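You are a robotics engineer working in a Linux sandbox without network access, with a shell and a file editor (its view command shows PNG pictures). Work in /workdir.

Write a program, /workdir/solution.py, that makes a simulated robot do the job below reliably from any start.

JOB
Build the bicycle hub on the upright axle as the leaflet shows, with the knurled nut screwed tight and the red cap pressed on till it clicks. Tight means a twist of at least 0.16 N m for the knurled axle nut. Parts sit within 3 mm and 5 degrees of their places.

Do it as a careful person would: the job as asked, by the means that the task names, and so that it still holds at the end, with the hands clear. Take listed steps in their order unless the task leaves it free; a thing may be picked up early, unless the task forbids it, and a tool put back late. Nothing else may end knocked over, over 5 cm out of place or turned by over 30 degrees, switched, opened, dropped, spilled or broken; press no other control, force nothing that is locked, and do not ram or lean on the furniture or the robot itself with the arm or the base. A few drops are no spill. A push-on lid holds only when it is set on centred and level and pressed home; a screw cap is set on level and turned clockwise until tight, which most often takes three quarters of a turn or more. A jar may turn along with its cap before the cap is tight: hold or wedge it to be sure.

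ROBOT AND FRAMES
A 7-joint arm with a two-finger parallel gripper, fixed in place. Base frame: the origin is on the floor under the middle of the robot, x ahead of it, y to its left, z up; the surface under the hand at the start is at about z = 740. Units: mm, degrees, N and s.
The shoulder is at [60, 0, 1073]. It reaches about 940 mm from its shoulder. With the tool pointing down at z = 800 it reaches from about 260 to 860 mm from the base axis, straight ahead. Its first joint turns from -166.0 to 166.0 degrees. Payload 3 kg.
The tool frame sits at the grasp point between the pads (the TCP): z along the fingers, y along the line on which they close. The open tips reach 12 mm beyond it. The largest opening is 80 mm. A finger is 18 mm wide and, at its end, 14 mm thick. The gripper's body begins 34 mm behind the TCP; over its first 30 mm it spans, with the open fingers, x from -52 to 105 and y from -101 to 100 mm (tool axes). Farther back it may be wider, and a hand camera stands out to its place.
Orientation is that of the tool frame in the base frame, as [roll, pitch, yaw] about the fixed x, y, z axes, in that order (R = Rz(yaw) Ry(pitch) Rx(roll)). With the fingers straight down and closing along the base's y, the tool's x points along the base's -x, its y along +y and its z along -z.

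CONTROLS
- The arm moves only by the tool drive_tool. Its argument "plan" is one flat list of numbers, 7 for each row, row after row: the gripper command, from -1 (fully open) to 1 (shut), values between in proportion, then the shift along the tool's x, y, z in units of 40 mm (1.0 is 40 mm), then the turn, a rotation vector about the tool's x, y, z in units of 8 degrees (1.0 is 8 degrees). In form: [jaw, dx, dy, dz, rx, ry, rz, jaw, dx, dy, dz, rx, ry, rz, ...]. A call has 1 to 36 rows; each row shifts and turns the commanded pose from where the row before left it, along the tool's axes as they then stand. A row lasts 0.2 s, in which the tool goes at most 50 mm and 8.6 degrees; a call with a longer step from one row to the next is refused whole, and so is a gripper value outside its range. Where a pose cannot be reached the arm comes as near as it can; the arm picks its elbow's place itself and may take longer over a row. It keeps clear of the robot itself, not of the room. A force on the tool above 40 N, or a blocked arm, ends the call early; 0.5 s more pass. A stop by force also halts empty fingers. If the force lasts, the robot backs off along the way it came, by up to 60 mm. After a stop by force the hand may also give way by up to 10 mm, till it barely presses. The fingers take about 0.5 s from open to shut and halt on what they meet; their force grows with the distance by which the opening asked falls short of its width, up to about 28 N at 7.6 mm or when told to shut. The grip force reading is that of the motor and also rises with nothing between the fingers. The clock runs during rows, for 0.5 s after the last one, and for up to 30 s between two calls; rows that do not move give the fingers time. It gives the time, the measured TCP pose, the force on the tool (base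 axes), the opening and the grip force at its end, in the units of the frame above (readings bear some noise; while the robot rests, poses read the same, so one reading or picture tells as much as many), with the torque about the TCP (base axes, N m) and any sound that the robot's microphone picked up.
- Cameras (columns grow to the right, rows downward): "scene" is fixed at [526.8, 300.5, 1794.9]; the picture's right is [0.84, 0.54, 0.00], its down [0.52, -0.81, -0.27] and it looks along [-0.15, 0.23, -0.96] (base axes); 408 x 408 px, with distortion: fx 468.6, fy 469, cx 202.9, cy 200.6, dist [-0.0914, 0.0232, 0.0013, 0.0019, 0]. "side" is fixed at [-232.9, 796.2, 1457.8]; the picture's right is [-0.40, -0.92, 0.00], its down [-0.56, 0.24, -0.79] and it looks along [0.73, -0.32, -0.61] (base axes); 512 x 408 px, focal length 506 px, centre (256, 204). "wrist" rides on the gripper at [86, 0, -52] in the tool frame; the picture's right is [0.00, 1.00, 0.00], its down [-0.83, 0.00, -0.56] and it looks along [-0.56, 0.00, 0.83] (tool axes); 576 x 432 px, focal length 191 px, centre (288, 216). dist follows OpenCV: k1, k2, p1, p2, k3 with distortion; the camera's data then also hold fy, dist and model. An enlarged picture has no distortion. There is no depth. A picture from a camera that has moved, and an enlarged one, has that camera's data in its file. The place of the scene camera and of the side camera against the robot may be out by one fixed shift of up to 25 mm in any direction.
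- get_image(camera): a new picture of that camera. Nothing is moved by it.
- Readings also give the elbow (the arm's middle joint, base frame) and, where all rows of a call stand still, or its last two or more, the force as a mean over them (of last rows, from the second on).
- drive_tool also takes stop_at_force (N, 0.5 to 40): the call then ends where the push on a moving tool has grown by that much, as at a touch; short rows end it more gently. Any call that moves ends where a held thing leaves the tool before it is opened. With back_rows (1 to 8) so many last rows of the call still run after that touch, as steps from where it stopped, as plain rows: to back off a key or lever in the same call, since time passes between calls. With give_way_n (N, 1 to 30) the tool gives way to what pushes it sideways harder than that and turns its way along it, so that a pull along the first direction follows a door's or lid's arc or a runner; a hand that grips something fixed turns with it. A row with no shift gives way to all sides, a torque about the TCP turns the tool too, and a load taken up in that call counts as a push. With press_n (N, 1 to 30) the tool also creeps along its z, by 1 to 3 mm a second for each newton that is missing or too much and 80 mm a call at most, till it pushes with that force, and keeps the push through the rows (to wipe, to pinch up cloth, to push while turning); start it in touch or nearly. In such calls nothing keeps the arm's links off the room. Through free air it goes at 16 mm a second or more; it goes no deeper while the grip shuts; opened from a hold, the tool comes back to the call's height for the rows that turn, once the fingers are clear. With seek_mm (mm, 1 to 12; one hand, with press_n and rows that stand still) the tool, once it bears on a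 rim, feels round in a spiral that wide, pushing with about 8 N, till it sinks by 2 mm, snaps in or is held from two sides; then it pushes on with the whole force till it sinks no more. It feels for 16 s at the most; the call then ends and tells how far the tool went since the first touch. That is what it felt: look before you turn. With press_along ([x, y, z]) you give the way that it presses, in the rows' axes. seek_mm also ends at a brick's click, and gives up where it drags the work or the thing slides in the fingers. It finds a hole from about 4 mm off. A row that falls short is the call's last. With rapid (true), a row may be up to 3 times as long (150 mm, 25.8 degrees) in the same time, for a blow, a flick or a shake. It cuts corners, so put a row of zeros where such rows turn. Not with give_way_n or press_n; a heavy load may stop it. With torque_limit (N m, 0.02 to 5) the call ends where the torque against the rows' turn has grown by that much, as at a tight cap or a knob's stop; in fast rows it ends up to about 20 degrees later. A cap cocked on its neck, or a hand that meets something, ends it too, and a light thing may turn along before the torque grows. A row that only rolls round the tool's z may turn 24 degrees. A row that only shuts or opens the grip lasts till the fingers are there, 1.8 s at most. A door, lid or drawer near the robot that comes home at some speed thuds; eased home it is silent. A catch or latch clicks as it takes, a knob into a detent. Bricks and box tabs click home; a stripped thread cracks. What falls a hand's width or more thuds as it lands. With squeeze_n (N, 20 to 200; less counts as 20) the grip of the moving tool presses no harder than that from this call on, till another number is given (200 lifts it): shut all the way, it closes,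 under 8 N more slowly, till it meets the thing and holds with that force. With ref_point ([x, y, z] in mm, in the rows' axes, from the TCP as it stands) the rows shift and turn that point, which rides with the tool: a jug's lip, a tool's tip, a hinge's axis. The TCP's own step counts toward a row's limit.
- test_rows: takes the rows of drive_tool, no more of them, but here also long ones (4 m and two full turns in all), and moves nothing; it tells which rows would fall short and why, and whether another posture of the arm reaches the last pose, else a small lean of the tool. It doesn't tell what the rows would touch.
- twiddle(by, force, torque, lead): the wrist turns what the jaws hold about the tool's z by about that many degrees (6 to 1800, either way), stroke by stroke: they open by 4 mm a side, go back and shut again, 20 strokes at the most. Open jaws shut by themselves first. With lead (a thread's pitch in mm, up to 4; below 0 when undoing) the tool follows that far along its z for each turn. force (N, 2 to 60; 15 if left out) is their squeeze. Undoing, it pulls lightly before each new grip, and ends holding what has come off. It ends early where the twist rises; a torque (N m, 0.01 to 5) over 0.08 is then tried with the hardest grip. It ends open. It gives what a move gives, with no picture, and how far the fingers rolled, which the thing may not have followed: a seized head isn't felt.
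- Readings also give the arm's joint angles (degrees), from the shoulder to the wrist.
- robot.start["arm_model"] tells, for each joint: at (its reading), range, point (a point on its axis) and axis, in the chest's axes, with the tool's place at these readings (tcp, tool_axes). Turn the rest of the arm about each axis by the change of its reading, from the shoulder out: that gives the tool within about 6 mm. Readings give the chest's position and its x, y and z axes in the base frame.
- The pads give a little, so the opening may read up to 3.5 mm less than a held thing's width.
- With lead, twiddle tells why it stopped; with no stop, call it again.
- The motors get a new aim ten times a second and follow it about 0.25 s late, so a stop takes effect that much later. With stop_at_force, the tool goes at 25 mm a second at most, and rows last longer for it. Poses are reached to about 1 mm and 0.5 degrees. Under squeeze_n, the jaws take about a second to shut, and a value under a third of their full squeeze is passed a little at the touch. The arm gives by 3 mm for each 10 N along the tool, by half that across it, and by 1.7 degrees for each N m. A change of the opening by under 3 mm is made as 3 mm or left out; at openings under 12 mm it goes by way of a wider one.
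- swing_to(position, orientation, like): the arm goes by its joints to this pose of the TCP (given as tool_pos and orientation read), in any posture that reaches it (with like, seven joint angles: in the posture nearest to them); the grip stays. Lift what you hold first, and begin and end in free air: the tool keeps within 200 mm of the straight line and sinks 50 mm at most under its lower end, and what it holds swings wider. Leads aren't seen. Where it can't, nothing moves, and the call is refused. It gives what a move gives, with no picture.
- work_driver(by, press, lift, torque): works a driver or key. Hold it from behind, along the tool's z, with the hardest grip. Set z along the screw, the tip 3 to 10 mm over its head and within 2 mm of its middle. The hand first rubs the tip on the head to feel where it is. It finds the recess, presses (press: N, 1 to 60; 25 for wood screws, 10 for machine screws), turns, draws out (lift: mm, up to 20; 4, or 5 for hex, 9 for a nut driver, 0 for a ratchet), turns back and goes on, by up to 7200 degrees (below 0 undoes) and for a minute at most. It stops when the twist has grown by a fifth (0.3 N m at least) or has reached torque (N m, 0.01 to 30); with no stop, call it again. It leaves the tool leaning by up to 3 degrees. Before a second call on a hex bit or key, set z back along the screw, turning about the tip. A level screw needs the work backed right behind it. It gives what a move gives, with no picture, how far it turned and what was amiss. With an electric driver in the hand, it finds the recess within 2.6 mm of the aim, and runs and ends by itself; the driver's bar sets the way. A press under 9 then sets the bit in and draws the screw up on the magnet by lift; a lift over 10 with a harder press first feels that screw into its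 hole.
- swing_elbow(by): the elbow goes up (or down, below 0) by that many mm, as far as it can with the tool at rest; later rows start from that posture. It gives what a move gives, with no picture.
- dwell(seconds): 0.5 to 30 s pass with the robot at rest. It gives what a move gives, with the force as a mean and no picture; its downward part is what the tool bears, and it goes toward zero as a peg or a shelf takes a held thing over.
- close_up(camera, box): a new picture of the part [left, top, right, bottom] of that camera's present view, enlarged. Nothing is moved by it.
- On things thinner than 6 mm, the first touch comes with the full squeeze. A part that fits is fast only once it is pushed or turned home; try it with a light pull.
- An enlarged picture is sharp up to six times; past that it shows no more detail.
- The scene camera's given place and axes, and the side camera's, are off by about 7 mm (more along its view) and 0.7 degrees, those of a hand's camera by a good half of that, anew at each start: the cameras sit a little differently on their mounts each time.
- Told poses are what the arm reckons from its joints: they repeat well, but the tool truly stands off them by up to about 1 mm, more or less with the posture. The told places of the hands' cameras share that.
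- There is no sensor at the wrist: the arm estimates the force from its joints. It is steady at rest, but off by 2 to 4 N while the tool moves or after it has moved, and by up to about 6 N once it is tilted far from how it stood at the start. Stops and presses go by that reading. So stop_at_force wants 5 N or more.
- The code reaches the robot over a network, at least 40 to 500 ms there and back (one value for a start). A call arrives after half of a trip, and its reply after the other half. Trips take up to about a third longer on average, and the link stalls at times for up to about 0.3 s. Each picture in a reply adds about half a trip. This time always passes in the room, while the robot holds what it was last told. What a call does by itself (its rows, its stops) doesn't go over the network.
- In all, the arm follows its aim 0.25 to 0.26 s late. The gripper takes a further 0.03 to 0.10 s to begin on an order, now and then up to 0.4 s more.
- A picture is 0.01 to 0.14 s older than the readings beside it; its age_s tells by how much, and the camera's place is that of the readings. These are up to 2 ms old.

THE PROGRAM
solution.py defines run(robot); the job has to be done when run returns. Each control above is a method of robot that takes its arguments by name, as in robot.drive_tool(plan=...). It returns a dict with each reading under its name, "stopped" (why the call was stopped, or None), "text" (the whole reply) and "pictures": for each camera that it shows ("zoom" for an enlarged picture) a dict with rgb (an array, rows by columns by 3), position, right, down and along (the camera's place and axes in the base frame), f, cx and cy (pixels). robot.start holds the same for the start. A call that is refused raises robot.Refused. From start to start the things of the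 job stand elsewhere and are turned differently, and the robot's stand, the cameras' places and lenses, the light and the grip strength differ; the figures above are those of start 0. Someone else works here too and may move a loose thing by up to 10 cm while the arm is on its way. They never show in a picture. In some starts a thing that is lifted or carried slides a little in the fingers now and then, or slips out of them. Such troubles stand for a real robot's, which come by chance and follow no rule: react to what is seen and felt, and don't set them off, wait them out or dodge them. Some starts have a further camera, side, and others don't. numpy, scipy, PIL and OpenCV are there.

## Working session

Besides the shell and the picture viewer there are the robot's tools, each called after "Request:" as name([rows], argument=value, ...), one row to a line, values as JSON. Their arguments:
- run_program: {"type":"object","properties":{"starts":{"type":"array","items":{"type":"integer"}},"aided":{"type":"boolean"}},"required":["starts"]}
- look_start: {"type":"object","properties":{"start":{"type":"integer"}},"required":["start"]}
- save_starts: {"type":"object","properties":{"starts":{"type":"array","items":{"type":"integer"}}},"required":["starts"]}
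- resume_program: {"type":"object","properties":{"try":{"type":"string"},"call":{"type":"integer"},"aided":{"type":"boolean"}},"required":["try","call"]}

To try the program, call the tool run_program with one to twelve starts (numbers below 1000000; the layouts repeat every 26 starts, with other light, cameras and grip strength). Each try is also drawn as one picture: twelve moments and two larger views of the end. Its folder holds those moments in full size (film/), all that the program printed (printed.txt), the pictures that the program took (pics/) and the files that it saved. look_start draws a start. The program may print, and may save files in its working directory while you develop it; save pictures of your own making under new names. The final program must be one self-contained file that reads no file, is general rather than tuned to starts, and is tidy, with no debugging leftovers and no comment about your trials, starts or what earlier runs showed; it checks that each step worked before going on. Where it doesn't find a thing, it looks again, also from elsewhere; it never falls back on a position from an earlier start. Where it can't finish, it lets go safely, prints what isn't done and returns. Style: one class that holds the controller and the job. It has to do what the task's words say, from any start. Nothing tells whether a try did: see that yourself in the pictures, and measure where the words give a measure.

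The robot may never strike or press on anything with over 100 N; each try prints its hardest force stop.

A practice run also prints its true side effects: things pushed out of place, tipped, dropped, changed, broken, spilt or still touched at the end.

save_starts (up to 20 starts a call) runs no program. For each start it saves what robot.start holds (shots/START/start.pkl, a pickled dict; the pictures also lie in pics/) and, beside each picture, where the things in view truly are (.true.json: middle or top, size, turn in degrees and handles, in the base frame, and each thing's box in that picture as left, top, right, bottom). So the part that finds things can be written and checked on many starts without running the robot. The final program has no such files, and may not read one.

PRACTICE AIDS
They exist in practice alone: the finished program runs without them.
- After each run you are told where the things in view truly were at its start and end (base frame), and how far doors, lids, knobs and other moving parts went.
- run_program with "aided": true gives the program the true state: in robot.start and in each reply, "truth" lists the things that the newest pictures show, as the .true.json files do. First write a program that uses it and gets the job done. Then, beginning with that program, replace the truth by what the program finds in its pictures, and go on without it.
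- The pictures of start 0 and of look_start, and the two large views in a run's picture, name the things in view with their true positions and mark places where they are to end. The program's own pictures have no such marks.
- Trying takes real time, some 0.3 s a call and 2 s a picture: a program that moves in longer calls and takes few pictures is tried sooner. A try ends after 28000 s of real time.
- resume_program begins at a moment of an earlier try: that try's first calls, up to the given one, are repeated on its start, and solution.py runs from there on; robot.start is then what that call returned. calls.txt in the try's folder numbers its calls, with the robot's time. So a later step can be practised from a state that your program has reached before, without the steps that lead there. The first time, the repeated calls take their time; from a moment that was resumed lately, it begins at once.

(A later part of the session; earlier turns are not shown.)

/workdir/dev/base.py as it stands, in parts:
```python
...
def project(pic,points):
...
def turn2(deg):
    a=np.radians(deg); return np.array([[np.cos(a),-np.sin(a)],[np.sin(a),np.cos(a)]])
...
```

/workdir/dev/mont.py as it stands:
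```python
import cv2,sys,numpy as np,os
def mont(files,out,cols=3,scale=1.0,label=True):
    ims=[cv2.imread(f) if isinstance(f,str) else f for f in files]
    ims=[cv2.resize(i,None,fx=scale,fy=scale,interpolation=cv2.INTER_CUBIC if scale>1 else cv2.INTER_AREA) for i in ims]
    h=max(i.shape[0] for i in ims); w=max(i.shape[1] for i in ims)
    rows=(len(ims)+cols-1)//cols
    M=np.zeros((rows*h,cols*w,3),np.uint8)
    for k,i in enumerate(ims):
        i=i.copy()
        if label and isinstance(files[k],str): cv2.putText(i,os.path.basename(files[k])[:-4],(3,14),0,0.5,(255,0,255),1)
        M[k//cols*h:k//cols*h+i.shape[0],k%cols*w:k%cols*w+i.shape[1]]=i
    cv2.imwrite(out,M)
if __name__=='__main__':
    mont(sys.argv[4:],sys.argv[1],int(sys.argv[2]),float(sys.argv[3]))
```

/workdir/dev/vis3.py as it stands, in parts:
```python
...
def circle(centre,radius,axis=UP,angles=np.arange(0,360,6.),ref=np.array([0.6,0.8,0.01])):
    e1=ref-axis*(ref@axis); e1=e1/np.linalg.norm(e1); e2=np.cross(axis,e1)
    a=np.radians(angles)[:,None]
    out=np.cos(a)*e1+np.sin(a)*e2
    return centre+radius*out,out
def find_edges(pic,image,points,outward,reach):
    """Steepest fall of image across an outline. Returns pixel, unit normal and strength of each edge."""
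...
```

View /workdir/dev/a.png

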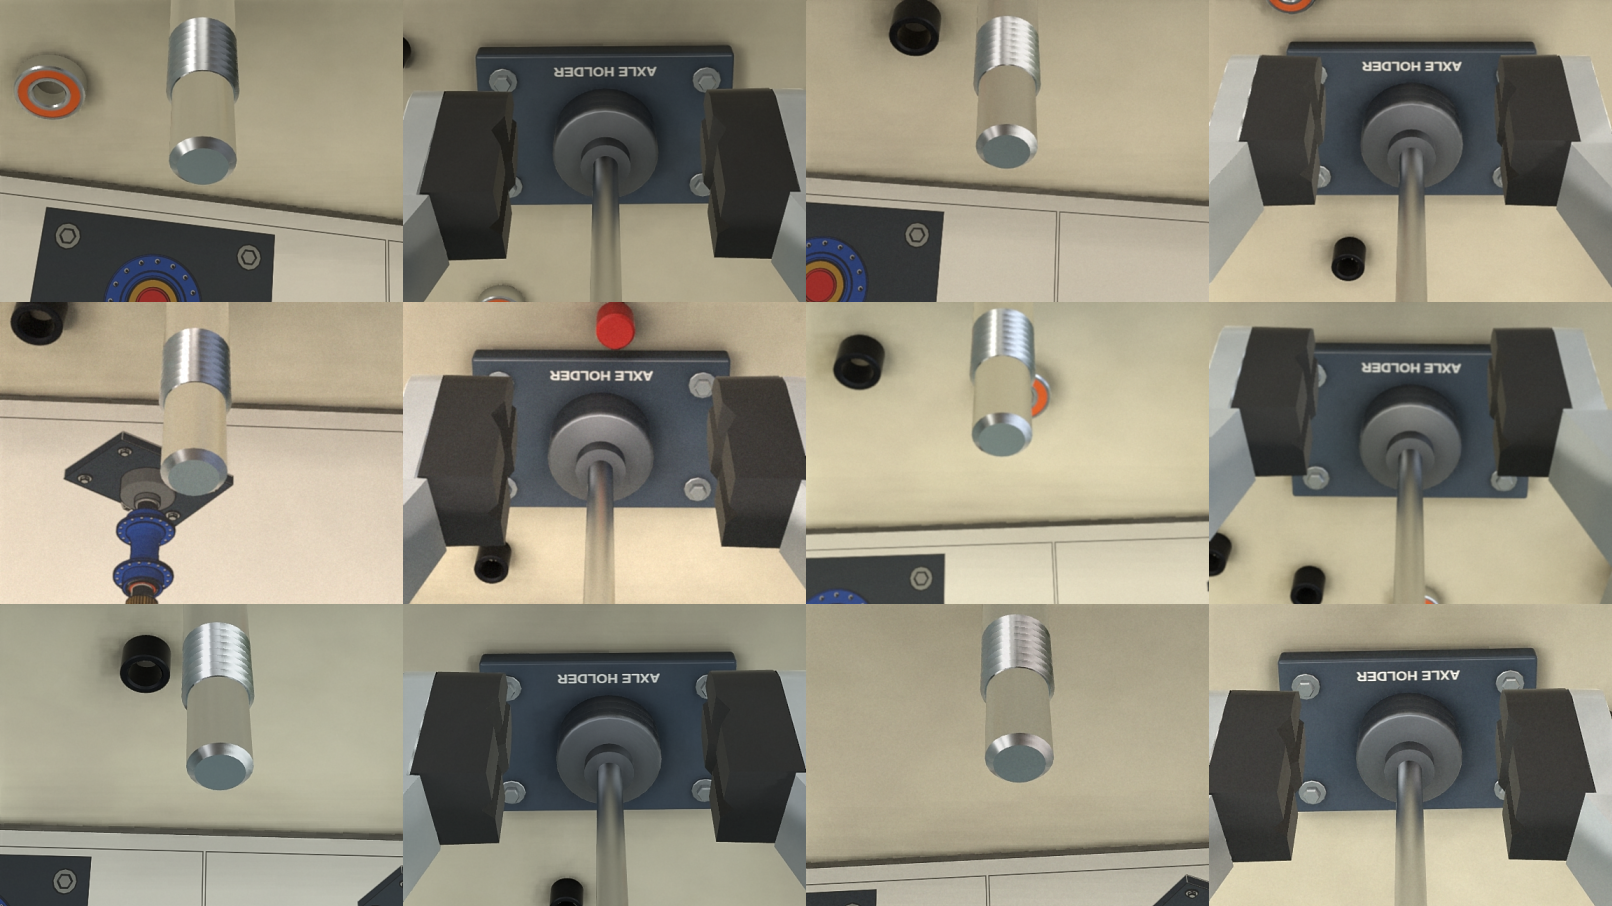

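```bash
cd /workdir; python3 dev/mont.py dev/a.png 1 0.8 dev/tip5.png dev/tip6.png; cat > dev/ba.py <<'E'
import sys; sys.path.insert(0,'/workdir/dev')
from vis3 import *
BOLTS=np.sign(BOLTS)*[31,51]
D=pickle.load(open('dev/cal.pkl','rb'))
def corr(P,c):
    C=np.stack([P['right'],P['down'],P['along']],1); C2=C@Ro.from_rotvec(np.radians(c[3:6])).as_matrix()
    return dict(P,position=P['position']+P['R']@c[:3],right=C2[:,0],down=C2[:,1],along=C2[:,2])
for st,(f,obs) in D.items():
  for sel in (range(11),[0,2,5,9,10],[0,2,5,6,8,9,10],[0,2,3,4,5,9,10]):
    def res(x):
        out=[]
        for i in sel:
            P,W=obs[i]; Q=corr(P,np.r_[x[:6],0])
            for k,uv,r,q in W:
                if q<0.8: continue
                X=np.r_[x[6:8]+turn2(x[9])@(BOLTS[k]),x[8]]
                out+=list((project(Q,X)-uv)*((X-Q['position'])@Q['along'])/Q['f'])
        return np.r_[np.array(out)/0.15,x[:3]/6,x[3:6]/0.4,(x[8]-751.2)/1]
    r=least_squares(res,np.r_[np.zeros(6),f[3],f[4],750,f[5]],loss='soft_l1'); x=r.x
    print(st,len(sel),'cam',x[:3],x[3:6],'plate',x[6:10],'rms %.2f'%(0.15*np.std(r.fun)))
    if len(sel)==11:
        L=pickle.load(open(f'runs/005_start{st}/log.pkl','rb')); P=corr([P for P in L if P['tag']=='tip'][-1],x)
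        img=cv2.GaussianBlur(P['rgb'].astype('f4'),(0,0),1); img=np.log(img[...,2]+20)-np.log(img[...,0]+20)
        y=np.r_[x[6:8],x[8]+154.5,3.6]
        for reach in (15,6,3):
            ring=lambda y:circle(y[:3],y[3])
            e,n,s=find_edges(P,img,*ring(y),reach)
            y=least_squares(lambda y:np.r_[((project(P,ring(y)[0])-e)*n).sum(1),(y[0]-x[6])*30,(y[1]-x[7])*3],y,loss='cauchy').x
        print('   tip',y,y[:3]-x[6:9])
E
python3 dev/ba.py
```

```text
0 11 cam [ 1.46 -0.31  1.07] [ 0.17 -0.17  0.48] plate [452.11 495.15 751.16  45.16] rms 0.13
   tip [452.11 494.55 906.36   3.59] [  0.   -0.6 155.2]
0 5 cam [ 1.53 -0.41  1.28] [ 0.17 -0.14  0.43] plate [452.07 495.08 751.01  45.23] rms 0.06
0 7 cam [ 1.49 -0.33  1.23] [ 0.17 -0.15  0.42] plate [452.06 495.13 751.12  45.23] rms 0.07
0 7 cam [ 1.37 -0.61  1.24] [ 0.22 -0.15  0.6 ] plate [452.05 495.12 750.81  45.07] rms 0.10
2 11 cam [ 5.76  0.01 -8.05] [-0.11 -0.19  0.1 ] plate [488.14 529.89 751.44  45.02] rms 0.10
   tip [488.14 530.53 905.31   3.47] [ -0.     0.64 153.87]
2 5 cam [ 5.68  0.1  -8.15] [-0.1  -0.2   0.08] plate [488.21 529.9  751.45  45.07] rms 0.06
2 7 cam [ 5.67  0.22 -8.21] [-0.09 -0.22  0.04] plate [488.2  529.86 751.43  45.08] rms 0.06
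2 7 cam [ 5.94 -0.6  -7.86] [-0.14 -0.11  0.27] plate [488.11 529.93 751.39  44.94] rms 0.08
5 11 cam [-1.16 -1.21  1.45] [-0.34 -0.17 -0.22] plate [620.09 -70.03 751.67  -0.  ] rms 0.12
   tip [620.09 -69.79 905.03   2.93] [  0.     0.24 153.36]
5 5 cam [-0.92 -1.58  1.8 ] [-0.38 -0.13 -0.11] plate [620.07 -70.03 751.48  -0.08] rms 0.07
5 7 cam [-1.   -1.47  1.6 ] [-0.37 -0.14 -0.15] plate [620.05 -70.03 751.7   -0.05] rms 0.07
5 7 cam [-1.05 -1.29  1.61] [-0.35 -0.16 -0.2 ] plate [620.05 -70.04 751.55  -0.01] rms 0.07
6 11 cam [  1.74   0.81 -11.39] [ 0.13  0.05 -0.18] plate [ 459.72 -417.3   751.23  -44.92] rms 0.20
   tip [ 459.73 -416.7   904.74    1.71] [  0.    0.6 153.5]
6 5 cam [  0.02   0.03 -10.71] [0.09 0.03 0.02] plate [ 458.17 -418.21  751.05  -45.12] rms 0.08
6 7 cam [  2.21   0.64 -11.45] [ 0.03  0.11 -0.29] plate [ 459.87 -417.27  751.6   -44.83] rms 0.08
6 7 cam [  0.91   0.84 -10.93] [0.27 0.03 0.  ] plate [ 459.97 -417.53  751.05  -45.07] rms 0.23
7 11 cam [-2.37 -1.58  1.86] [-0.26  0.41  0.27] plate [769.39  78.91 749.98  -0.02] rms 0.12
   tip [769.39  79.31 903.57   4.36] [ -0.     0.4  153.58]
7 5 cam [-2.44 -1.64  1.65] [-0.26  0.41  0.26] plate [769.33  78.86 750.25  -0.01] rms 0.09
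7 7 cam [-2.38 -1.58  1.97] [-0.27  0.41  0.26] plate [769.38  78.94 750.    -0.  ] rms 0.12
7 7 cam [-2.31 -1.65  1.8 ] [-0.27  0.41  0.26] plate [769.37  78.85 749.96  -0.01] rms 0.11
13 11 cam [-0.35  1.11  1.74] [0.27 0.36 0.01] plate [569.97  80.33 751.12   0.04] rms 0.10
   tip [569.97  79.93 904.69   3.27] [  0.    -0.41 153.57]
13 5 cam [-0.39  1.3   2.23] [ 0.27  0.33 -0.04] plate [570.04  80.28 750.73   0.07] rms 0.07
13 7 cam [-0.43  1.26  1.85] [ 0.28  0.35 -0.02] plate [569.98  80.36 751.14   0.07] rms 0.09
13 7 cam [-0.27  1.19  2.38] [ 0.26  0.35 -0.01] plate [570.06  80.3  750.52   0.06] rms 0.07
```

View /workdir/dev/a.png

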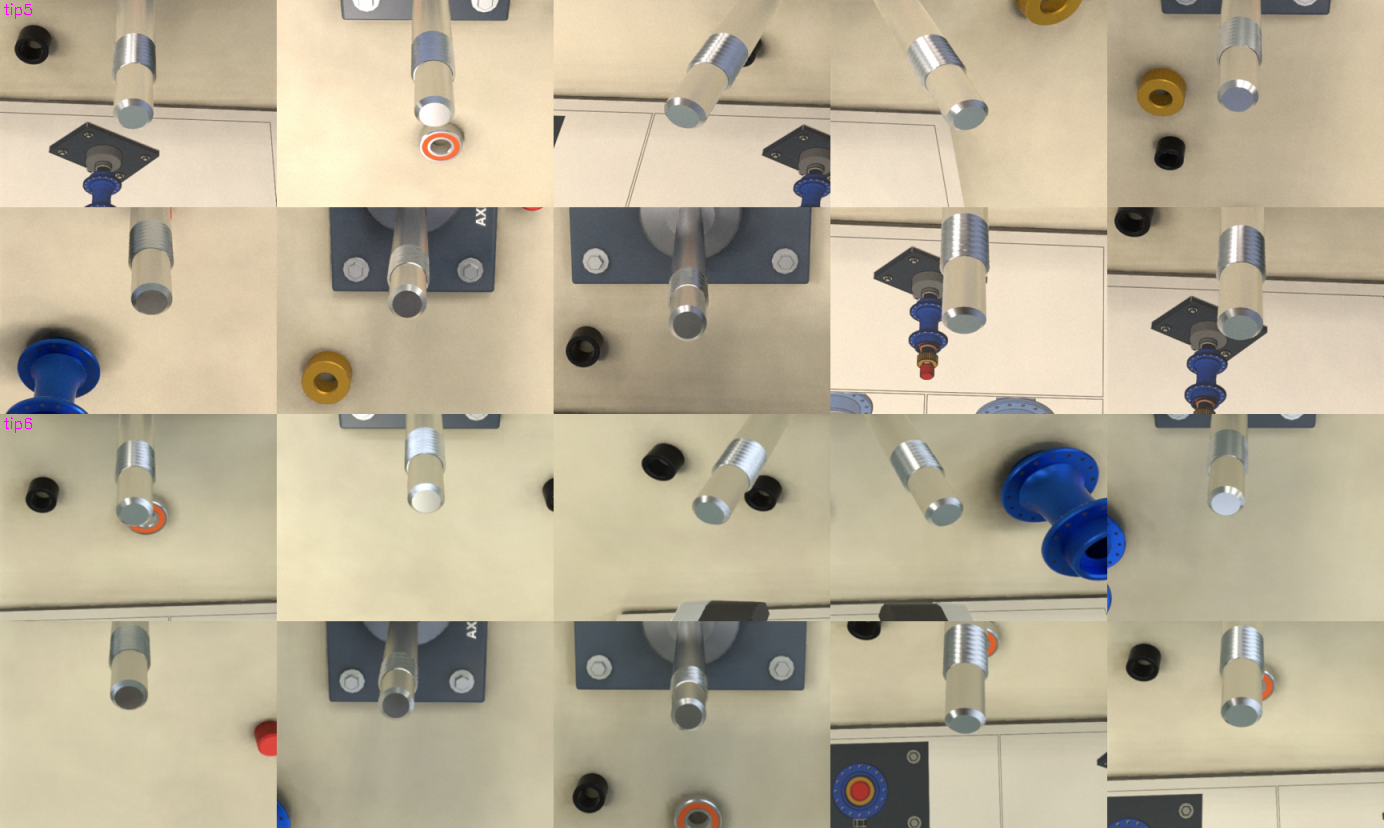

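```bash
cd /workdir; cat > dev/core.py <<'E'
import numpy as np, cv2
from itertools import permutations
from scipy.optimize import least_squares
from scipy.spatial.transform import Rotation

UP = np.array([0.0, 0.0, 1.0])
SHOULDER = np.array([60.0, 0.0, 1073.0])
BOLTS = np.array([[-31, -51], [-31, 51], [31, 51], [31, -51]], float)
WASHER_TOP = 11.3
AXLE_TOP = 165.5

def wrap(a): return (a + 180.0) % 360.0 - 180.0
def turn2(deg):
    a = np.radians(deg); return np.array([[np.cos(a), -np.sin(a)], [np.sin(a), np.cos(a)]])
def way(deg): return np.array([np.cos(np.radians(deg)), np.sin(np.radians(deg)), 0.0])
def bearing_of(p): return np.degrees(np.arctan2(p[1] - SHOULDER[1], p[0] - SHOULDER[0]))
def at(p, z): return np.array([p[0], p[1], z], float)
def attitude(heading, lean=0.0):
    return Rotation.from_euler('ZY', [heading, 180.0 - lean], degrees=True).as_matrix()
def project(pic, points):
    d = np.asarray(points, float) - pic['position']
    z = np.maximum(d @ pic['along'], 1e-3)
    x, y = d @ pic['right'] / z, d @ pic['down'] / z
    if 'dist' in pic:
        k1, k2, p1, p2, k3 = pic['dist']; r2 = np.minimum(x * x + y * y, 4.0)
        k = 1 + r2 * (k1 + r2 * (k2 + r2 * k3))
        x, y = x * k + 2 * p1 * x * y + p2 * (r2 + 2 * x * x), y * k + p1 * (r2 + 2 * y * y) + 2 * p2 * x * y
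    return np.stack([pic['cx'] + pic['f'] * x, pic['cy'] + pic.get('fy', pic['f']) * y], -1)
def pixels_per_mm(pic, point): return pic['f'] / max((point - pic['position']) @ pic['along'], 1.0)
def sample(image, uv):
    uv = (np.clip(uv, -1e4, 1e4) - 0.5).astype(np.float32)
    return cv2.remap(image, uv[..., 0], uv[..., 1], cv2.INTER_LINEAR, borderMode=cv2.BORDER_REPLICATE)
def inside(pic, uv, margin=0):
    h, w = pic['rgb'].shape[:2]
    return (uv[..., 0] > margin) & (uv[..., 0] < w - margin) & (uv[..., 1] > margin) & (uv[..., 1] < h - margin)
def remounted(pic, mount):
    axes = np.stack([pic['right'], pic['down'], pic['along']], 1) @ Rotation.from_rotvec(np.radians(mount[3:])).as_matrix()
    return dict(pic, position=pic['position'] + pic['tool_axes'] @ mount[:3], right=axes[:, 0], down=axes[:, 1], along=axes[:, 2])
def lightness(pic): return np.log(pic['rgb'].astype(np.float32)[..., :2].mean(2) + 20)
def top_view(pic, image, centre, half, res, z):
    xs = centre[0] + np.arange(-half[0], half[0] + res, res); ys = centre[1] + np.arange(-half[1], half[1] + res, res)
    uv = project(pic, np.stack(np.broadcast_arrays(xs[:, None], ys[None, :], z), -1))
    return sample(image, uv), inside(pic, uv, 2), xs, ys
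def find_plate(pic, centre, half, res, z=751.0):
    grey, seen, xs, ys = top_view(pic, lightness(pic), centre, half, res, z)
    g = np.arange(-int(13 / res), int(13 / res) + 1) * res
    gx, gy = np.meshgrid(g, g); r, a = np.hypot(gx, gy), np.arctan2(gy, gx)
    def mean(m): return cv2.filter2D(grey, -1, (m / m.sum()).astype(np.float32))
    spot = seen * (mean(r < 5) - np.max([mean((r > 8.5) & (r < 11.5) & (np.cos(a - k * np.pi / 3) > 0.8)) for k in range(6)], 0))
    i, j = np.nonzero((spot > 0.08) & (spot >= cv2.dilate(spot, np.ones((int(12 / res),) * 2))))
    order = np.argsort(-spot[i, j])[:60]; i, j = i[order], j[order]
    spots, strength = np.stack([xs[i], ys[j]], 1), spot[i, j]
    face = np.array([[a, b] for a in (-16, 0, 16) for b in (-56, -44, 44, 56)])
    rim = np.array([[a, b] for a in (-30, 0, 30) for b in (-78, 78)] + [[a, b] for a in (-58, 58) for b in (-50, -25, 25, 50)])
    best, found = 0.0, None
    for m, n in permutations(range(len(spots)), 2):
        d = spots[n] - spots[m]
        size = np.hypot(*d) / 102
        if abs(size - 1) > 0.09: continue
        yaw = np.degrees(np.arctan2(-d[0], d[1])); axes = turn2(yaw) * size
        mid = (spots[m] + spots[n]) / 2 + axes @ [31, 0]
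        gap = np.linalg.norm((mid + BOLTS @ axes.T)[:, None] - spots, axis=2)
        hit = gap.min(1) < 6
        score = strength[gap.argmin(1)][hit].sum()
        if hit.sum() < 3 or score <= best: continue
        face_level, rim_level = (sample(grey, ((mid + q @ axes.T - [xs[0], ys[0]]) / res + 0.5)[None, :, ::-1]) for q in (face, rim))
        if np.median(rim_level) - np.percentile(face_level, 75) > 0.3:
            yaw = bearing_of(mid) + (yaw - bearing_of(mid) + 90) % 180 - 90
            best, found = score, (mid, yaw, mid + size * BOLTS @ turn2(yaw).T)
    return found
def circle(centre, radius, axis=UP, count=60):
    e1 = np.cross(axis, [0.6, 0.8, 0.01]); e1 /= np.linalg.norm(e1)
    a = np.linspace(0, 2 * np.pi, count, endpoint=False)[:, None]
    out = np.cos(a) * e1 + np.sin(a) * np.cross(axis, e1)
    return centre + radius * out, out
def find_edges(pic, image, points, outward, reach):
    uv = project(pic, points)
    t = np.roll(uv, -1, 0) - np.roll(uv, 1, 0); n = np.stack([t[:, 1], -t[:, 0]], 1)
    n *= (np.sign((n * (project(pic, points + 0.1 * outward) - uv)).sum(1)) / np.linalg.norm(n, axis=1))[:, None]
    s = np.arange(-reach - 1.5, reach + 1.6, 0.5)
    line = sample(image, uv[:, None] + s[None, :, None] * n[:, None])
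    fall = line[:, :-4] - line[:, 4:]
    i, k = np.arange(len(uv)), np.clip(fall.argmax(1), 1, fall.shape[1] - 2)
    a, b, c = fall[i, k - 1], fall[i, k], fall[i, k + 1]
    shift = s[k + 2] + 0.5 * np.clip(0.5 * (a - c) / np.minimum(a - 2 * b + c, -1e-6), -1, 1)
    return uv + shift[:, None] * n, n, b * inside(pic, uv, 3)
def fit_washer(pic, image, centre):
    scale = pixels_per_mm(pic, centre)
    x = np.array([*centre[:2], 7.0])
    def ring(x): return circle(at(x, centre[2]), x[2])
    for reach in (3.5, 1.5, 0.8):
        edge, n, strength = find_edges(pic, image, *ring(x), max(2, reach * scale))
        ok = strength > max(0.4 * np.percentile(strength, 75), 0.04)
        if ok.sum() < 30: return None
        fit = least_squares(lambda x: np.r_[((project(pic, ring(x)[0]) - edge) * n).sum(1)[ok] / scale, x[2] - 7], x, loss='cauchy', f_scale=0.15 * reach)
        x = fit.x
    if (np.abs(fit.fun) < 0.25).sum() < 46 or abs(x[2] - 7) > 0.7: return None
    return project(pic, at(x, centre[2]))
def find_washers(pic, guesses, z):
    image = cv2.GaussianBlur(lightness(pic), (0, 0), 0.8)
    found = [(k, fit_washer(pic, image, at(g, z))) for k, g in enumerate(guesses)]
    return [(k, uv) for k, uv in found if uv is not None]

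class Core:
    def __init__(self, robot):
        self.robot = robot
        self.jaw = -1.0
        self.mount = np.zeros(6)
        self.note(robot.start)
        self.lens = self.in_tool_frame(robot.start['pictures']['wrist'])
    def in_tool_frame(self, pic):
        out = dict(pic, position=self.axes.T @ (pic['position'] - self.pos), tool_axes=np.eye(3))
        out.update({k: self.axes.T @ pic[k] for k in ('right', 'down', 'along')})
        return out
    def note(self, reply):
        self.reply = reply
        self.pos = np.array(reply['tool_pos'], float)
        self.axes = Rotation.from_euler('xyz', reply['orientation'], degrees=True).as_matrix()
        self.width = reply['width']
        return reply
    def call(self, name, **args):
        return self.note(getattr(self.robot, name)(**args))
    @property
    def heading(self): return np.degrees(np.arctan2(-self.axes[0, 1], self.axes[1, 1]))
    @property
    def lean(self): return np.degrees(np.arctan2(self.axes[:, 2] @ way(self.heading), -self.axes[2, 2]))
    def drive(self, rows, **options):
        for i in range(0, len(rows), 36):
            reply = self.call('drive_tool', plan=[float(v) for row in rows[i:i + 36] for v in row], **options)
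            if reply['stopped']: break
        return reply
    def still(self, count): return [[self.jaw, 0, 0, 0, 0, 0, 0]] * count
    def rows_through(self, poses, step=40.0):
        rows, pos, axes = [], self.pos, self.axes
        heading, lean, wrist = self.heading, self.lean, self.reply['joint angles'][6]
        for goal, goal_heading, goal_lean in poses:
            wrist += bearing_of(goal) - bearing_of(pos)
            turn = wrap(goal_heading - heading)
            if not -207 < wrist - turn < 117 and abs(turn) > 20:
                turn -= 360 * np.sign(turn)
            count = max(1, int(np.ceil(max(np.linalg.norm(goal - pos) / step, np.hypot(turn, goal_lean - lean) / 7.5))))
            shift = (goal - pos) / count
            for k in range(1, count + 1):
                after = attitude(heading + turn * k / count, lean + (goal_lean - lean) * k / count)
                rows.append([self.jaw, *(axes.T @ shift / 40), *(Rotation.from_matrix(axes.T @ after).as_rotvec(degrees=True) / 8)])
                axes = after
            pos, heading, lean, wrist = goal, goal_heading, goal_lean, wrist - turn
        return rows
    def move(self, *poses, step=40.0, rest=0, **options):
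        return self.drive(self.rows_through(poses, step) + self.still(rest), **options)
    def settle(self, pos, heading, lean=0.0, tolerance=0.3):
        for _ in range(5):
            if np.linalg.norm((pos - self.pos) * [1, 1, 0.5]) < tolerance and abs(self.lean - lean) < 0.5: break
            self.move((pos, heading, lean), rest=1)
    def set_jaws(self, width, rows=3, **options):
        self.jaw = 1 - width / 40
        return self.drive(self.still(rows), **options)
    def snap(self, camera='wrist'):
        pic = self.robot.get_image(camera=camera)['pictures'][camera]
        return remounted(dict(pic, tool_axes=self.axes), self.mount) if camera == 'wrist' else pic
    def zoom(self, point, span, raw=False):
        lens = remounted(self.lens, self.mount)
        local = self.axes.T @ (point - self.pos)
        half = np.clip(span * pixels_per_mm(lens, local), 48, 280) * np.array([1, 0.75])
        mid = np.clip(project(lens, local), half, [576, 432] - half)
        pic = self.robot.close_up(camera='wrist', box=[float(v) for v in (*(mid - half), *(mid + half))])['pictures']['zoom']
        pic = dict(pic, tool_axes=self.axes)
        return pic if raw else remounted(pic, self.mount)
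    def calibrate(self):
        mid, yaw, _ = find_plate(self.robot.start['pictures']['scene'], (550, 0), (550, 900), 1.5)
        x = np.r_[np.zeros(6), mid, 740 + WASHER_TOP, yaw]
        sights = []
        def misfit(x):
            out = [x[:3] / 6, x[3:6] / 0.4, [(x[8] - 740 - WASHER_TOP) / 1.0]]
            for pic, washers in sights:
                pic = remounted(pic, x[:6])
                for k, uv in washers:
                    point = at(x[6:8] + turn2(x[9]) @ BOLTS[k], x[8])
                    out.append((project(pic, point) - uv) / pixels_per_mm(pic, point) / 0.15)
            return np.concatenate(out)
        for back, z, turn, lean in ((60, 1020, 0, 0), (0, 955, -80, 0), (0, 955, 0, 20), (0, 955, 90, 0), (0, 955, 45, -15), (0, 940, 0, 0)):
            self.move((at(x[6:8], z) - back * way(x[9]), x[9] + turn, lean), rest=2)
            raw = self.zoom(x[6:9], 95, raw=True)
            pic = remounted(raw, self.mount)
            plate = find_plate(pic, x[6:8], (110, 110), 1.0, x[8])
            if plate is None: continue
            sights.append((raw, find_washers(pic, plate[2], x[8])))
            fit = least_squares(misfit, x, loss='soft_l1'); x = fit.x
            self.mount = x[:6]
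        self.table = x[8] - WASHER_TOP
        self.axle, self.facing = at(x[6:8], self.table + AXLE_TOP), x[9]
        print('cal', x.round(2), [len(w) for _, w in sights], np.std(fit.fun).round(2))
E
cat > dev/devlog.py <<'E'

import pickle as _pk
class Spy:
    """Development only: records every reply."""
    def __init__(s, robot):
        s._r=robot; s.start=robot.start; s.Refused=robot.Refused; s.f=open('trace.txt','w'); s.n=0; s.pics=[]; s.truth=robot.start.get('truth'); s.owner=None; s.old={}
    def say(s,*a):
        print('    #',*a,file=s.f); s.f.flush()
    def __getattr__(s,name):
        def fn(**k):
            r=getattr(s._r,name)(**k); s.n+=1
            if r.get('truth'): s.truth=r['truth']
            opts={a:b for a,b in k.items() if a not in('plan','box')}
            if 'tool_pos' in r:
                extra=[l for l in r['text'].split('\n') if l.split(':')[0] not in ('time','tool_pos','orientation','contact_force','mean force','moment','width','grasp_force','joint angles','elbow','chest position','chest axes',"joints allow a turn about the tool's z of")]
                print(s.n,name[:5],len(k.get('plan',[]))//7,opts or '','t',r['time'],r['tool_pos'],r['orientation'],'F',r['contact_force'],'Mz',r['moment'][2],'w',r['width'],r['grasp_force'],'q',[round(q) for q in r['joint angles']],r['stopped'] or '',extra or '',file=s.f)
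            else: print(s.n,name,opts,file=s.f)
            for t in r.get('truth') or []:
                key=(t['name'],tuple(t['centre']),t['tilt'])
                if key not in s.old and s.n>1: print('      truth',t['name'],t['centre'],'yaw',t['yaw'],'tilt',t['tilt'],t['foot_top_z'],file=s.f)
                s.old[key]=1
            for c,p in (r.get('pictures') or {}).items():
                o=s.owner
                s.pics.append(dict({a:b for a,b in p.items() if a!='rgb'},n=s.n,cam=k.get('camera'),kind=c,pos=o.pos,tool_axes=o.axes,mount=o.mount.copy(),width=o.width,truth=r.get('truth'),state={a:getattr(o,a) for a in ('axle','facing','table','leaflet','tag') if hasattr(o,a)}))
            s.f.flush()
            return r
        return fn
    def close(s): _pk.dump(s.pics,open('pics.pkl','wb'))
E
cat dev/core.py dev/devlog.py > solution.py; cat >> solution.py <<'E'
def run(robot):
    spy=Spy(robot); b=Core(spy); spy.owner=b
    try: job(b,spy)
    finally: spy.close()
def job(b,spy):
    b.calibrate(); A=b.axle; h=b.facing; T=b.table
    b.set_jaws(0); b.settle(at(A,925)+4*way(h+90),h)
    b.move((at(A,905)+4*way(h+90),h,0),step=1,stop_at_force=5); b.call('dwell',seconds=0.5); b.move((at(A,950),h,0))
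    things=list(robot_truth(spy))
    for name,dia,zg,height in [('axle spacer',18,13.5,13),('sealed bearing',27,13,8),('hub shell',34,75,72),('sealed bearing',27,13,8),('axle spacer',18,13.5,13),('knurled axle nut',27,13.5,12),('axle end cap',19,14,15)]:
        spy.say(name)
        t=[t for t in things if t['name']==name][0]; things.remove(t); c=np.array(t['centre'])
        rel=np.degrees(np.arctan2(*(A-c)[1::-1]))
        hh=rel if np.hypot(*(A-c)[:2])<150 else h
        if abs(wrap(hh-h))>110: hh=h+180
        b.jaw=1-(dia+16)/40
        b.move((at(b.pos,950),b.heading,0),(at(c,950),hh,0),(at(c,T+zg+35),hh,0),rest=1)
        b.zoom(c,40)
        b.settle(at(c,T+zg+12),hh)
        b.move((at(c,T+zg),hh,0),step=5,stop_at_force=8)
        b.set_jaws(0,5); b.zoom(b.pos,40)
        b.move((at(c,T+zg+40),hh,0),step=20,rest=1); b.zoom(b.pos,40)
        top=A[2]+zg
        b.move((at(c,top+25),hh,0),(at(A,top+25),h,0),(at(A,top+6),h,0),rest=1)
        b.settle(at(A,top+6),h); b.zoom(b.pos,40)
        depth={'hub shell':A[2]-30,'axle end cap':A[2]-5}.get(name,A[2]-28)
        b.move((at(A,depth),h,0),step=4,stop_at_force=8); b.zoom(b.pos,40)
        if 'nut' in name:
            for k in range(3):
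                r=b.call('twiddle',by=1800,force=20,torque=0.25,lead=1.0); b.zoom(b.pos,40)
                if 'twist' in r['text'] or 'tight' in r['text']: break
        if 'cap' in name:
            b.drive(b.still(15),press_n=28); b.zoom(b.pos,40)
        b.set_jaws(dia+16,4); b.move((at(A,940),h,0),rest=1); b.zoom(at(A,860),90)
def robot_truth(spy): return spy.start['truth']
E
```

```text
(no output)
```

Request:
run_program(starts=[13], aided=true)

```text
start 13: the program ran to its end; ended at 414 s after 187 calls; force stops 28, the hardest at 74 N; side effects: none; picture: runs/006_start13/film.png
truly, at the start (base frame, mm): axle spacer middle [571.0, 181.0, 746.0], turned 48.0 degrees; sealed bearing middle [714.0, 286.0, 744.0], turned 123.0 degrees; hub shell middle [382.0, 223.0, 776.0], turned -14.0 degrees; sealed bearing middle [728.0, -101.0, 744.0], turned -121.0 degrees; axle spacer middle [466.0, 72.0, 746.0], turned 106.0 degrees; knurled axle nut middle [524.0, -76.0, 746.0], turned -148.0 degrees; axle end cap middle [612.0, -159.0, 747.0], turned -153.0 degrees
truly, at the end (base frame, mm): axle spacer middle [570.0, 80.0, 781.0], turned 143.0 degrees; sealed bearing middle [570.0, 80.0, 826.0], turned 150.0 degrees; hub shell middle [572.0, 80.0, 859.0], turned 58.0 degrees; sealed bearing middle [640.0, 47.0, 744.0], turned 134.0 degrees; axle spacer middle [466.0, 72.0, 746.0], turned 106.0 degrees; knurled axle nut middle [524.0, -76.0, 746.0], turned -148.0 degrees; axle end cap middle [570.0, 80.0, 901.0], turned -152.0 degrees; leaflet middle [887.0, 74.0, 873.0], turned -86.0 degrees
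cal [2.8000e-01 7.5000e-01 1.7900e+00 1.5000e-01 4.4000e-01 4.0000e-02
 5.6998e+02 8.0290e+01 7.5136e+02 4.0000e-02] [4, 3, 4, 4, 3, 4] 0.59
```

```bash
cd /workdir; sed -n '13,125p' runs/006_start13/trace.txt | sed 's/ q \[[^]]*\]//; s/drive/d/' | cut -c1-260 | grep -v close_up
```

```text
13 d 3  t 22.6 [569.9, 80.0, 940.0] [179.8, -0.1, -179.8] F [-1.6, -0.1, 1.1] Mz 0.15 w 0.0 20.1  
14 d 2  t 23.7 [569.5, 84.6, 925.0] [179.9, -0.2, 179.8] F [-1.2, -0.9, 1.6] Mz 0.07 w 0.0 20.0  
15 d 2  t 24.8 [570.3, 84.6, 925.2] [-179.7, 0.1, -179.7] F [-1.6, -0.3, 1.6] Mz 0.09 w 0.0 19.9  
16 d 2  t 25.9 [570.3, 84.4, 925.2] [179.8, -0.2, 179.8] F [-1.8, 0.7, 0.9] Mz 0.12 w 0.0 20.4  
17 d 2  t 27.0 [570.1, 84.2, 925.1] [179.9, 0.3, -179.9] F [-1.1, 0.2, -0.1] Mz 0.14 w 0.0 19.8  
18 d 21 {'stop_at_force': 5} t 30.2 [569.5, 83.8, 914.6] [-180.0, 0.2, -179.9] F [-0.6, 0.7, 0.7] Mz 0.02 w 0.0 20.1 stopped in row 13: the force on the tool changed by as much as was asked; the commanded pose now lies on the row's line, as far along as the to
19 dwell 0 {'seconds': 0.5} t 31.4 [569.5, 83.8, 914.5] [179.9, 0.3, -179.9] F [-0.7, 0.4, 0.7] Mz 0.02 w 0.0 19.7  
20 d 1  t 32.3 [569.7, 80.3, 949.6] [-179.8, -0.1, -179.9] F [0.0, -0.3, -2.1] Mz 0.0 w 0.0 20.2  
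    # axle spacer
21 d 20  t 37.0 [571.2, 181.6, 788.7] [-179.9, 0.1, 89.5] F [-0.9, -0.4, 1.1] Mz 0.02 w 34.0 0.0  
23 d 2  t 38.4 [571.3, 180.1, 765.9] [-179.9, 0.1, 89.4] F [0.6, -0.5, 0.9] Mz 0.04 w 34.0 0.1  
24 d 2  t 39.5 [571.3, 181.4, 765.0] [179.7, -0.2, 89.5] F [0.1, -0.5, 0.3] Mz 0.0 w 34.0 0.1  
25 d 2  t 40.6 [570.6, 180.8, 766.1] [-179.9, 0.1, 89.0] F [-0.3, 0.1, -0.9] Mz -0.09 w 34.0 0.1  
26 d 2  t 41.7 [570.6, 180.7, 766.1] [-179.9, 0.1, 89.5] F [0.1, 0.7, -0.6] Mz -0.06 w 34.0 0.0  
27 d 2  t 42.8 [571.6, 181.4, 764.9] [-179.9, 0.1, 89.5] F [-0.1, 0.0, 0.1] Mz 0.01 w 34.0 0.1  
28 d 3 {'stop_at_force': 8} t 44.1 [571.0, 181.1, 753.3] [179.7, -0.2, 89.4] F [-1.0, -1.1, 0.7] Mz -0.02 w 34.0 0.0  
29 d 5  t 46.0 [570.9, 181.3, 753.4] [179.7, -0.2, 89.5] F [-0.7, -0.6, 0.5] Mz -0.02 w 18.1 29.6  
      truth axle spacer [571.0, 181.0, 747.0] yaw 49.0 tilt 0 [740.0, 753.0]
31 d 4  t 47.8 [571.0, 180.4, 793.2] [-179.9, 0.0, 89.4] F [0.0, -0.2, -0.4] Mz -0.01 w 18.1 28.6  
      truth axle spacer [571.0, 180.0, 786.0] yaw 49.0 tilt 0 [780.0, 793.0]
33 d 19  t 52.6 [570.1, 80.1, 924.8] [-179.9, 0.0, 179.6] F [-1.1, 0.7, 1.9] Mz -0.01 w 18.1 29.1  
      truth axle spacer [570.0, 80.0, 918.0] yaw 139.0 tilt 0 [911.0, 925.0]
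35 d 12 {'stop_at_force': 8} t 56.0 [569.9, 79.5, 878.5] [179.9, -0.2, -179.5] F [-1.0, 0.4, 1.9] Mz 0.09 w 18.1 28.7  
      truth axle spacer [570.0, 80.0, 872.0] yaw 140.0 tilt 0 [865.0, 878.0]
37 d 4  t 58.0 [570.6, 80.3, 878.5] [179.9, -0.2, -179.5] F [-1.4, 0.4, 1.7] Mz 0.07 w 34.2 0.0  
      truth axle spacer [570.0, 80.0, 781.0] yaw 143.0 tilt 0 [775.0, 788.0]
38 d 3  t 59.3 [569.5, 80.2, 940.3] [179.8, 0.0, -180.0] F [0.3, 0.1, -0.1] Mz 0.06 w 34.2 0.2  
    # sealed bearing
40 d 14  t 63.1 [713.8, 285.6, 787.7] [-179.8, 0.2, -180.0] F [-0.8, 0.5, 0.3] Mz -0.03 w 43.2 0.1  
42 d 2  t 64.5 [714.1, 286.3, 765.0] [179.8, 0.0, 180.0] F [-0.7, -0.6, 0.2] Mz 0.13 w 43.2 0.1  
43 d 2  t 65.6 [714.0, 286.3, 765.0] [179.8, 0.0, 180.0] F [-0.5, -0.5, 0.3] Mz 0.13 w 43.2 0.1  
44 d 2  t 66.7 [714.4, 285.7, 764.9] [-179.4, -0.2, 180.0] F [-0.2, -0.7, -0.2] Mz 0.16 w 43.2 0.2  
45 d 2  t 67.8 [714.0, 286.1, 765.3] [179.8, 0.0, -180.0] F [-0.4, -0.4, -0.5] Mz 0.1 w 43.2 0.2  
46 d 3 {'stop_at_force': 8} t 69.1 [713.8, 286.0, 753.0] [179.9, 0.0, -180.0] F [-1.0, -0.4, 0.4] Mz 0.06 w 43.2 0.0  
47 d 5  t 71.0 [713.8, 286.0, 752.8] [179.8, 0.0, -180.0] F [-1.1, -0.1, 0.8] Mz 0.06 w 26.6 29.0  
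49 d 4  t 72.8 [713.7, 286.2, 793.5] [179.8, 0.0, -180.0] F [-0.4, -0.8, -1.6] Mz -0.05 w 26.6 28.7  
      truth sealed bearing [714.0, 286.0, 785.0] yaw 123.0 tilt 0 [781.0, 789.0]
51 d 13  t 76.4 [571.0, 79.3, 925.1] [-179.9, 0.1, -179.6] F [-1.8, -0.3, 0.6] Mz 0.07 w 26.2 29.4  
      truth sealed bearing [571.0, 79.0, 914.0] yaw 121.0 tilt 0 [910.0, 918.0]
52 d 2  t 77.5 [570.2, 80.9, 924.6] [-179.9, 0.1, 179.8] F [-0.9, -1.5, 1.1] Mz 0.04 w 26.2 29.2  
      truth sealed bearing [570.0, 81.0, 913.0] yaw 121.0 tilt 0 [909.0, 917.0]
53 d 2  t 78.7 [570.2, 80.8, 924.5] [-179.9, 0.1, -179.7] F [-0.7, -0.8, 0.8] Mz 0.02 w 26.2 28.9  
54 d 2  t 79.8 [569.6, 79.4, 924.5] [-179.9, 0.1, 179.8] F [-0.2, -0.4, 1.0] Mz -0.04 w 26.2 28.7  
      truth sealed bearing [570.0, 79.0, 913.0] yaw 120.0 tilt 0 [909.0, 917.0]
55 d 2  t 80.9 [570.1, 80.6, 924.4] [179.7, -0.2, -179.7] F [-0.9, -1.2, 0.3] Mz 0.0 w 26.2 28.4  
56 d 2  t 82.0 [570.0, 80.8, 925.4] [-179.9, 0.1, 179.8] F [-1.0, -1.1, 0.6] Mz -0.03 w 26.2 29.3  
      truth sealed bearing [570.0, 81.0, 914.0] yaw 120.0 tilt 0 [910.0, 918.0]
58 d 12 {'stop_at_force': 8} t 84.6 [570.2, 80.6, 900.1] [-179.9, 0.1, 179.8] F [-0.5, -0.8, 3.5] Mz 0.02 w 26.2 28.9 stopped in row 8: the force on the tool changed by as much as was asked; the commanded pose now lies on the row's line, as far along as the to
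      truth sealed bearing [570.0, 80.0, 888.0] yaw 120.0 tilt 0 [884.0, 893.0]
60 d 4  t 86.6 [570.2, 80.6, 900.1] [-179.9, 0.1, 179.8] F [-0.3, -0.8, 2.9] Mz 0.02 w 43.2 0.1  
61 d 2  t 87.7 [569.1, 79.8, 940.0] [-179.9, -0.1, -179.7] F [-0.6, 0.2, -0.9] Mz 0.13 w 43.2 0.2  
    # hub shell
63 d 11  t 90.9 [381.9, 223.2, 850.3] [179.8, -0.1, -179.8] F [-0.8, 0.4, 0.8] Mz 0.1 w 50.2 0.1  
65 d 2  t 92.3 [382.1, 222.8, 827.6] [179.8, -0.1, -179.8] F [-1.4, -0.6, -0.2] Mz 0.08 w 50.2 0.0  
66 d 2  t 93.4 [382.1, 222.9, 827.6] [-179.8, 0.2, 179.7] F [-0.9, -0.6, -0.5] Mz 0.02 w 50.2 0.0  
67 d 2  t 94.5 [382.2, 223.1, 826.4] [-179.8, 0.2, -179.8] F [-1.5, -0.5, 0.1] Mz 0.06 w 50.2 0.0  
68 d 2  t 95.6 [382.0, 223.0, 827.1] [179.8, -0.1, -179.9] F [-1.4, -0.9, 0.6] Mz 0.08 w 50.2 0.0  
69 d 3 {'stop_at_force': 8} t 96.9 [382.6, 223.3, 815.3] [-179.9, -0.5, -179.8] F [0.1, 0.3, 1.2] Mz 0.03 w 50.2 0.2  
70 d 5  t 98.8 [382.5, 223.0, 815.1] [-179.9, -0.5, 179.8] F [-0.1, -0.8, 1.5] Mz -0.01 w 36.0 29.8  
72 d 3  t 100.4 [381.6, 223.4, 855.2] [-180.0, 0.2, -179.8] F [-0.8, -1.4, -1.7] Mz -0.09 w 36.0 28.8  
      truth hub shell [382.0, 224.0, 816.0] yaw -14.0 tilt 1 [779.0, 853.0]
74 d 12  t 103.8 [569.5, 79.8, 986.9] [-180.0, 0.2, -179.9] F [0.7, -0.7, 0.3] Mz 0.06 w 36.0 29.8  
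      truth hub shell [570.0, 80.0, 948.0] yaw -14.0 tilt 1 [911.0, 984.0]
75 d 2  t 104.9 [570.3, 80.8, 986.4] [-180.0, 0.2, -179.8] F [0.0, -1.6, -0.4] Mz 0.08 w 36.0 28.9  
      truth hub shell [570.0, 81.0, 947.0] yaw -14.0 tilt 1 [911.0, 984.0]
76 d 2  t 106.0 [569.3, 79.9, 987.1] [-179.7, -0.2, 179.7] F [0.1, -1.0, -1.0] Mz 0.06 w 36.0 29.2  
      truth hub shell [569.0, 80.0, 948.0] yaw -14.0 tilt 0 [911.0, 984.0]
77 d 2  t 107.1 [570.2, 80.6, 986.5] [179.6, 0.0, -179.8] F [-0.4, -1.0, -0.9] Mz -0.01 w 36.0 29.4  
78 d 2  t 108.2 [570.3, 80.3, 985.8] [-179.7, -0.2, -179.8] F [-1.5, -0.7, -1.0] Mz 0.06 w 36.0 29.2  
      truth hub shell [570.0, 80.0, 947.0] yaw -14.0 tilt 0 [910.0, 983.0]
79 d 2  t 109.3 [570.3, 80.0, 986.9] [180.0, 0.2, 179.6] F [-1.6, -0.4, -1.9] Mz 0.05 w 36.0 28.9  
81 d 28 {'stop_at_force': 8} t 112.0 [570.2, 79.9, 960.0] [-180.0, 0.2, 179.7] F [-0.9, -0.9, 2.3] Mz -0.02 w 36.0 28.8 stopped in row 9: the force on the tool changed by as much as was asked; the commanded pose now lies on the row's line, as far along as the 
      truth hub shell [570.0, 80.0, 921.0] yaw -14.0 tilt 0 [885.0, 957.0]
83 d 4  t 114.0 [570.3, 79.9, 960.0] [-180.0, 0.2, 179.7] F [-0.8, -0.7, 2.1] Mz 0.0 w 49.9 0.0  
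84 d 2  t 115.1 [571.0, 80.4, 949.1] [179.8, 0.3, -179.9] F [-0.6, -1.0, 19.5] Mz 0.02 w 49.9 0.2  
      truth sealed bearing [570.0, 80.0, 879.0] yaw 120.0 tilt 1 [874.0, 883.0]
      truth hub shell [571.0, 80.0, 912.0] yaw -14.0 tilt 1 [875.0, 948.0]
    # sealed bearing
86 d 13  t 118.7 [725.5, -100.5, 777.4] [-180.0, -0.5, -180.0] F [1.0, 0.3, 2.0] Mz 0.01 w 43.0 0.0  
      truth sealed bearing [570.0, 80.0, 876.0] yaw 113.0 tilt 6 [870.0, 881.0]
      truth hub shell [572.0, 76.0, 909.0] yaw -100.0 tilt 6 [869.0, 948.0]
      truth hub grease can [920.0, -420.0, 765.0] yaw -100.0 tilt 0 [740.0, 790.0]
88 d 2  t 120.1 [727.7, -101.1, 765.5] [-179.9, 0.0, -179.9] F [-1.0, -0.8, 0.5] Mz 0.1 w 43.0 0.1  
89 d 2  t 121.2 [727.7, -101.0, 765.6] [-179.9, 0.0, -179.9] F [-0.8, -0.6, 0.6] Mz 0.12 w 43.0 0.2  
90 d 2  t 122.3 [727.8, -101.1, 764.3] [-179.9, 0.0, -179.9] F [-0.8, -0.3, 1.4] Mz 0.13 w 43.0 0.1  
91 d 2  t 123.4 [728.7, -100.4, 765.7] [-179.9, 0.0, -179.9] F [-1.0, -0.7, -0.2] Mz 0.09 w 43.0 0.0  
92 d 2  t 124.5 [728.2, -101.8, 764.3] [179.7, -0.3, -179.9] F [0.0, 0.2, 0.7] Mz 0.07 w 43.0 0.0  
93 d 3 {'stop_at_force': 8} t 125.8 [727.6, -100.8, 753.3] [179.8, 0.3, -179.9] F [-0.1, -0.4, 1.6] Mz 0.03 w 43.0 0.1  
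94 d 5  t 127.7 [727.7, -100.8, 753.4] [179.8, 0.4, -179.9] F [-0.2, -0.6, 1.6] Mz 0.02 w 26.6 29.3  
96 d 3  t 129.3 [728.2, -100.6, 793.4] [-179.9, -0.1, -179.9] F [-0.3, 0.4, -1.3] Mz -0.05 w 26.6 28.8  
      truth sealed bearing [728.0, -101.0, 784.0] yaw -121.0 tilt 1 [780.0, 788.0]
98 d 13  t 132.9 [591.8, 61.4, 947.6] [-179.4, 2.1, 178.5] F [4.3, -2.1, -0.3] Mz -0.1 w 26.6 28.4 stopped in row 12: the force on the tool passed its limit at 48 N (the readings are from after the stop); the commanded pose is now the measured one ['stops so f
```

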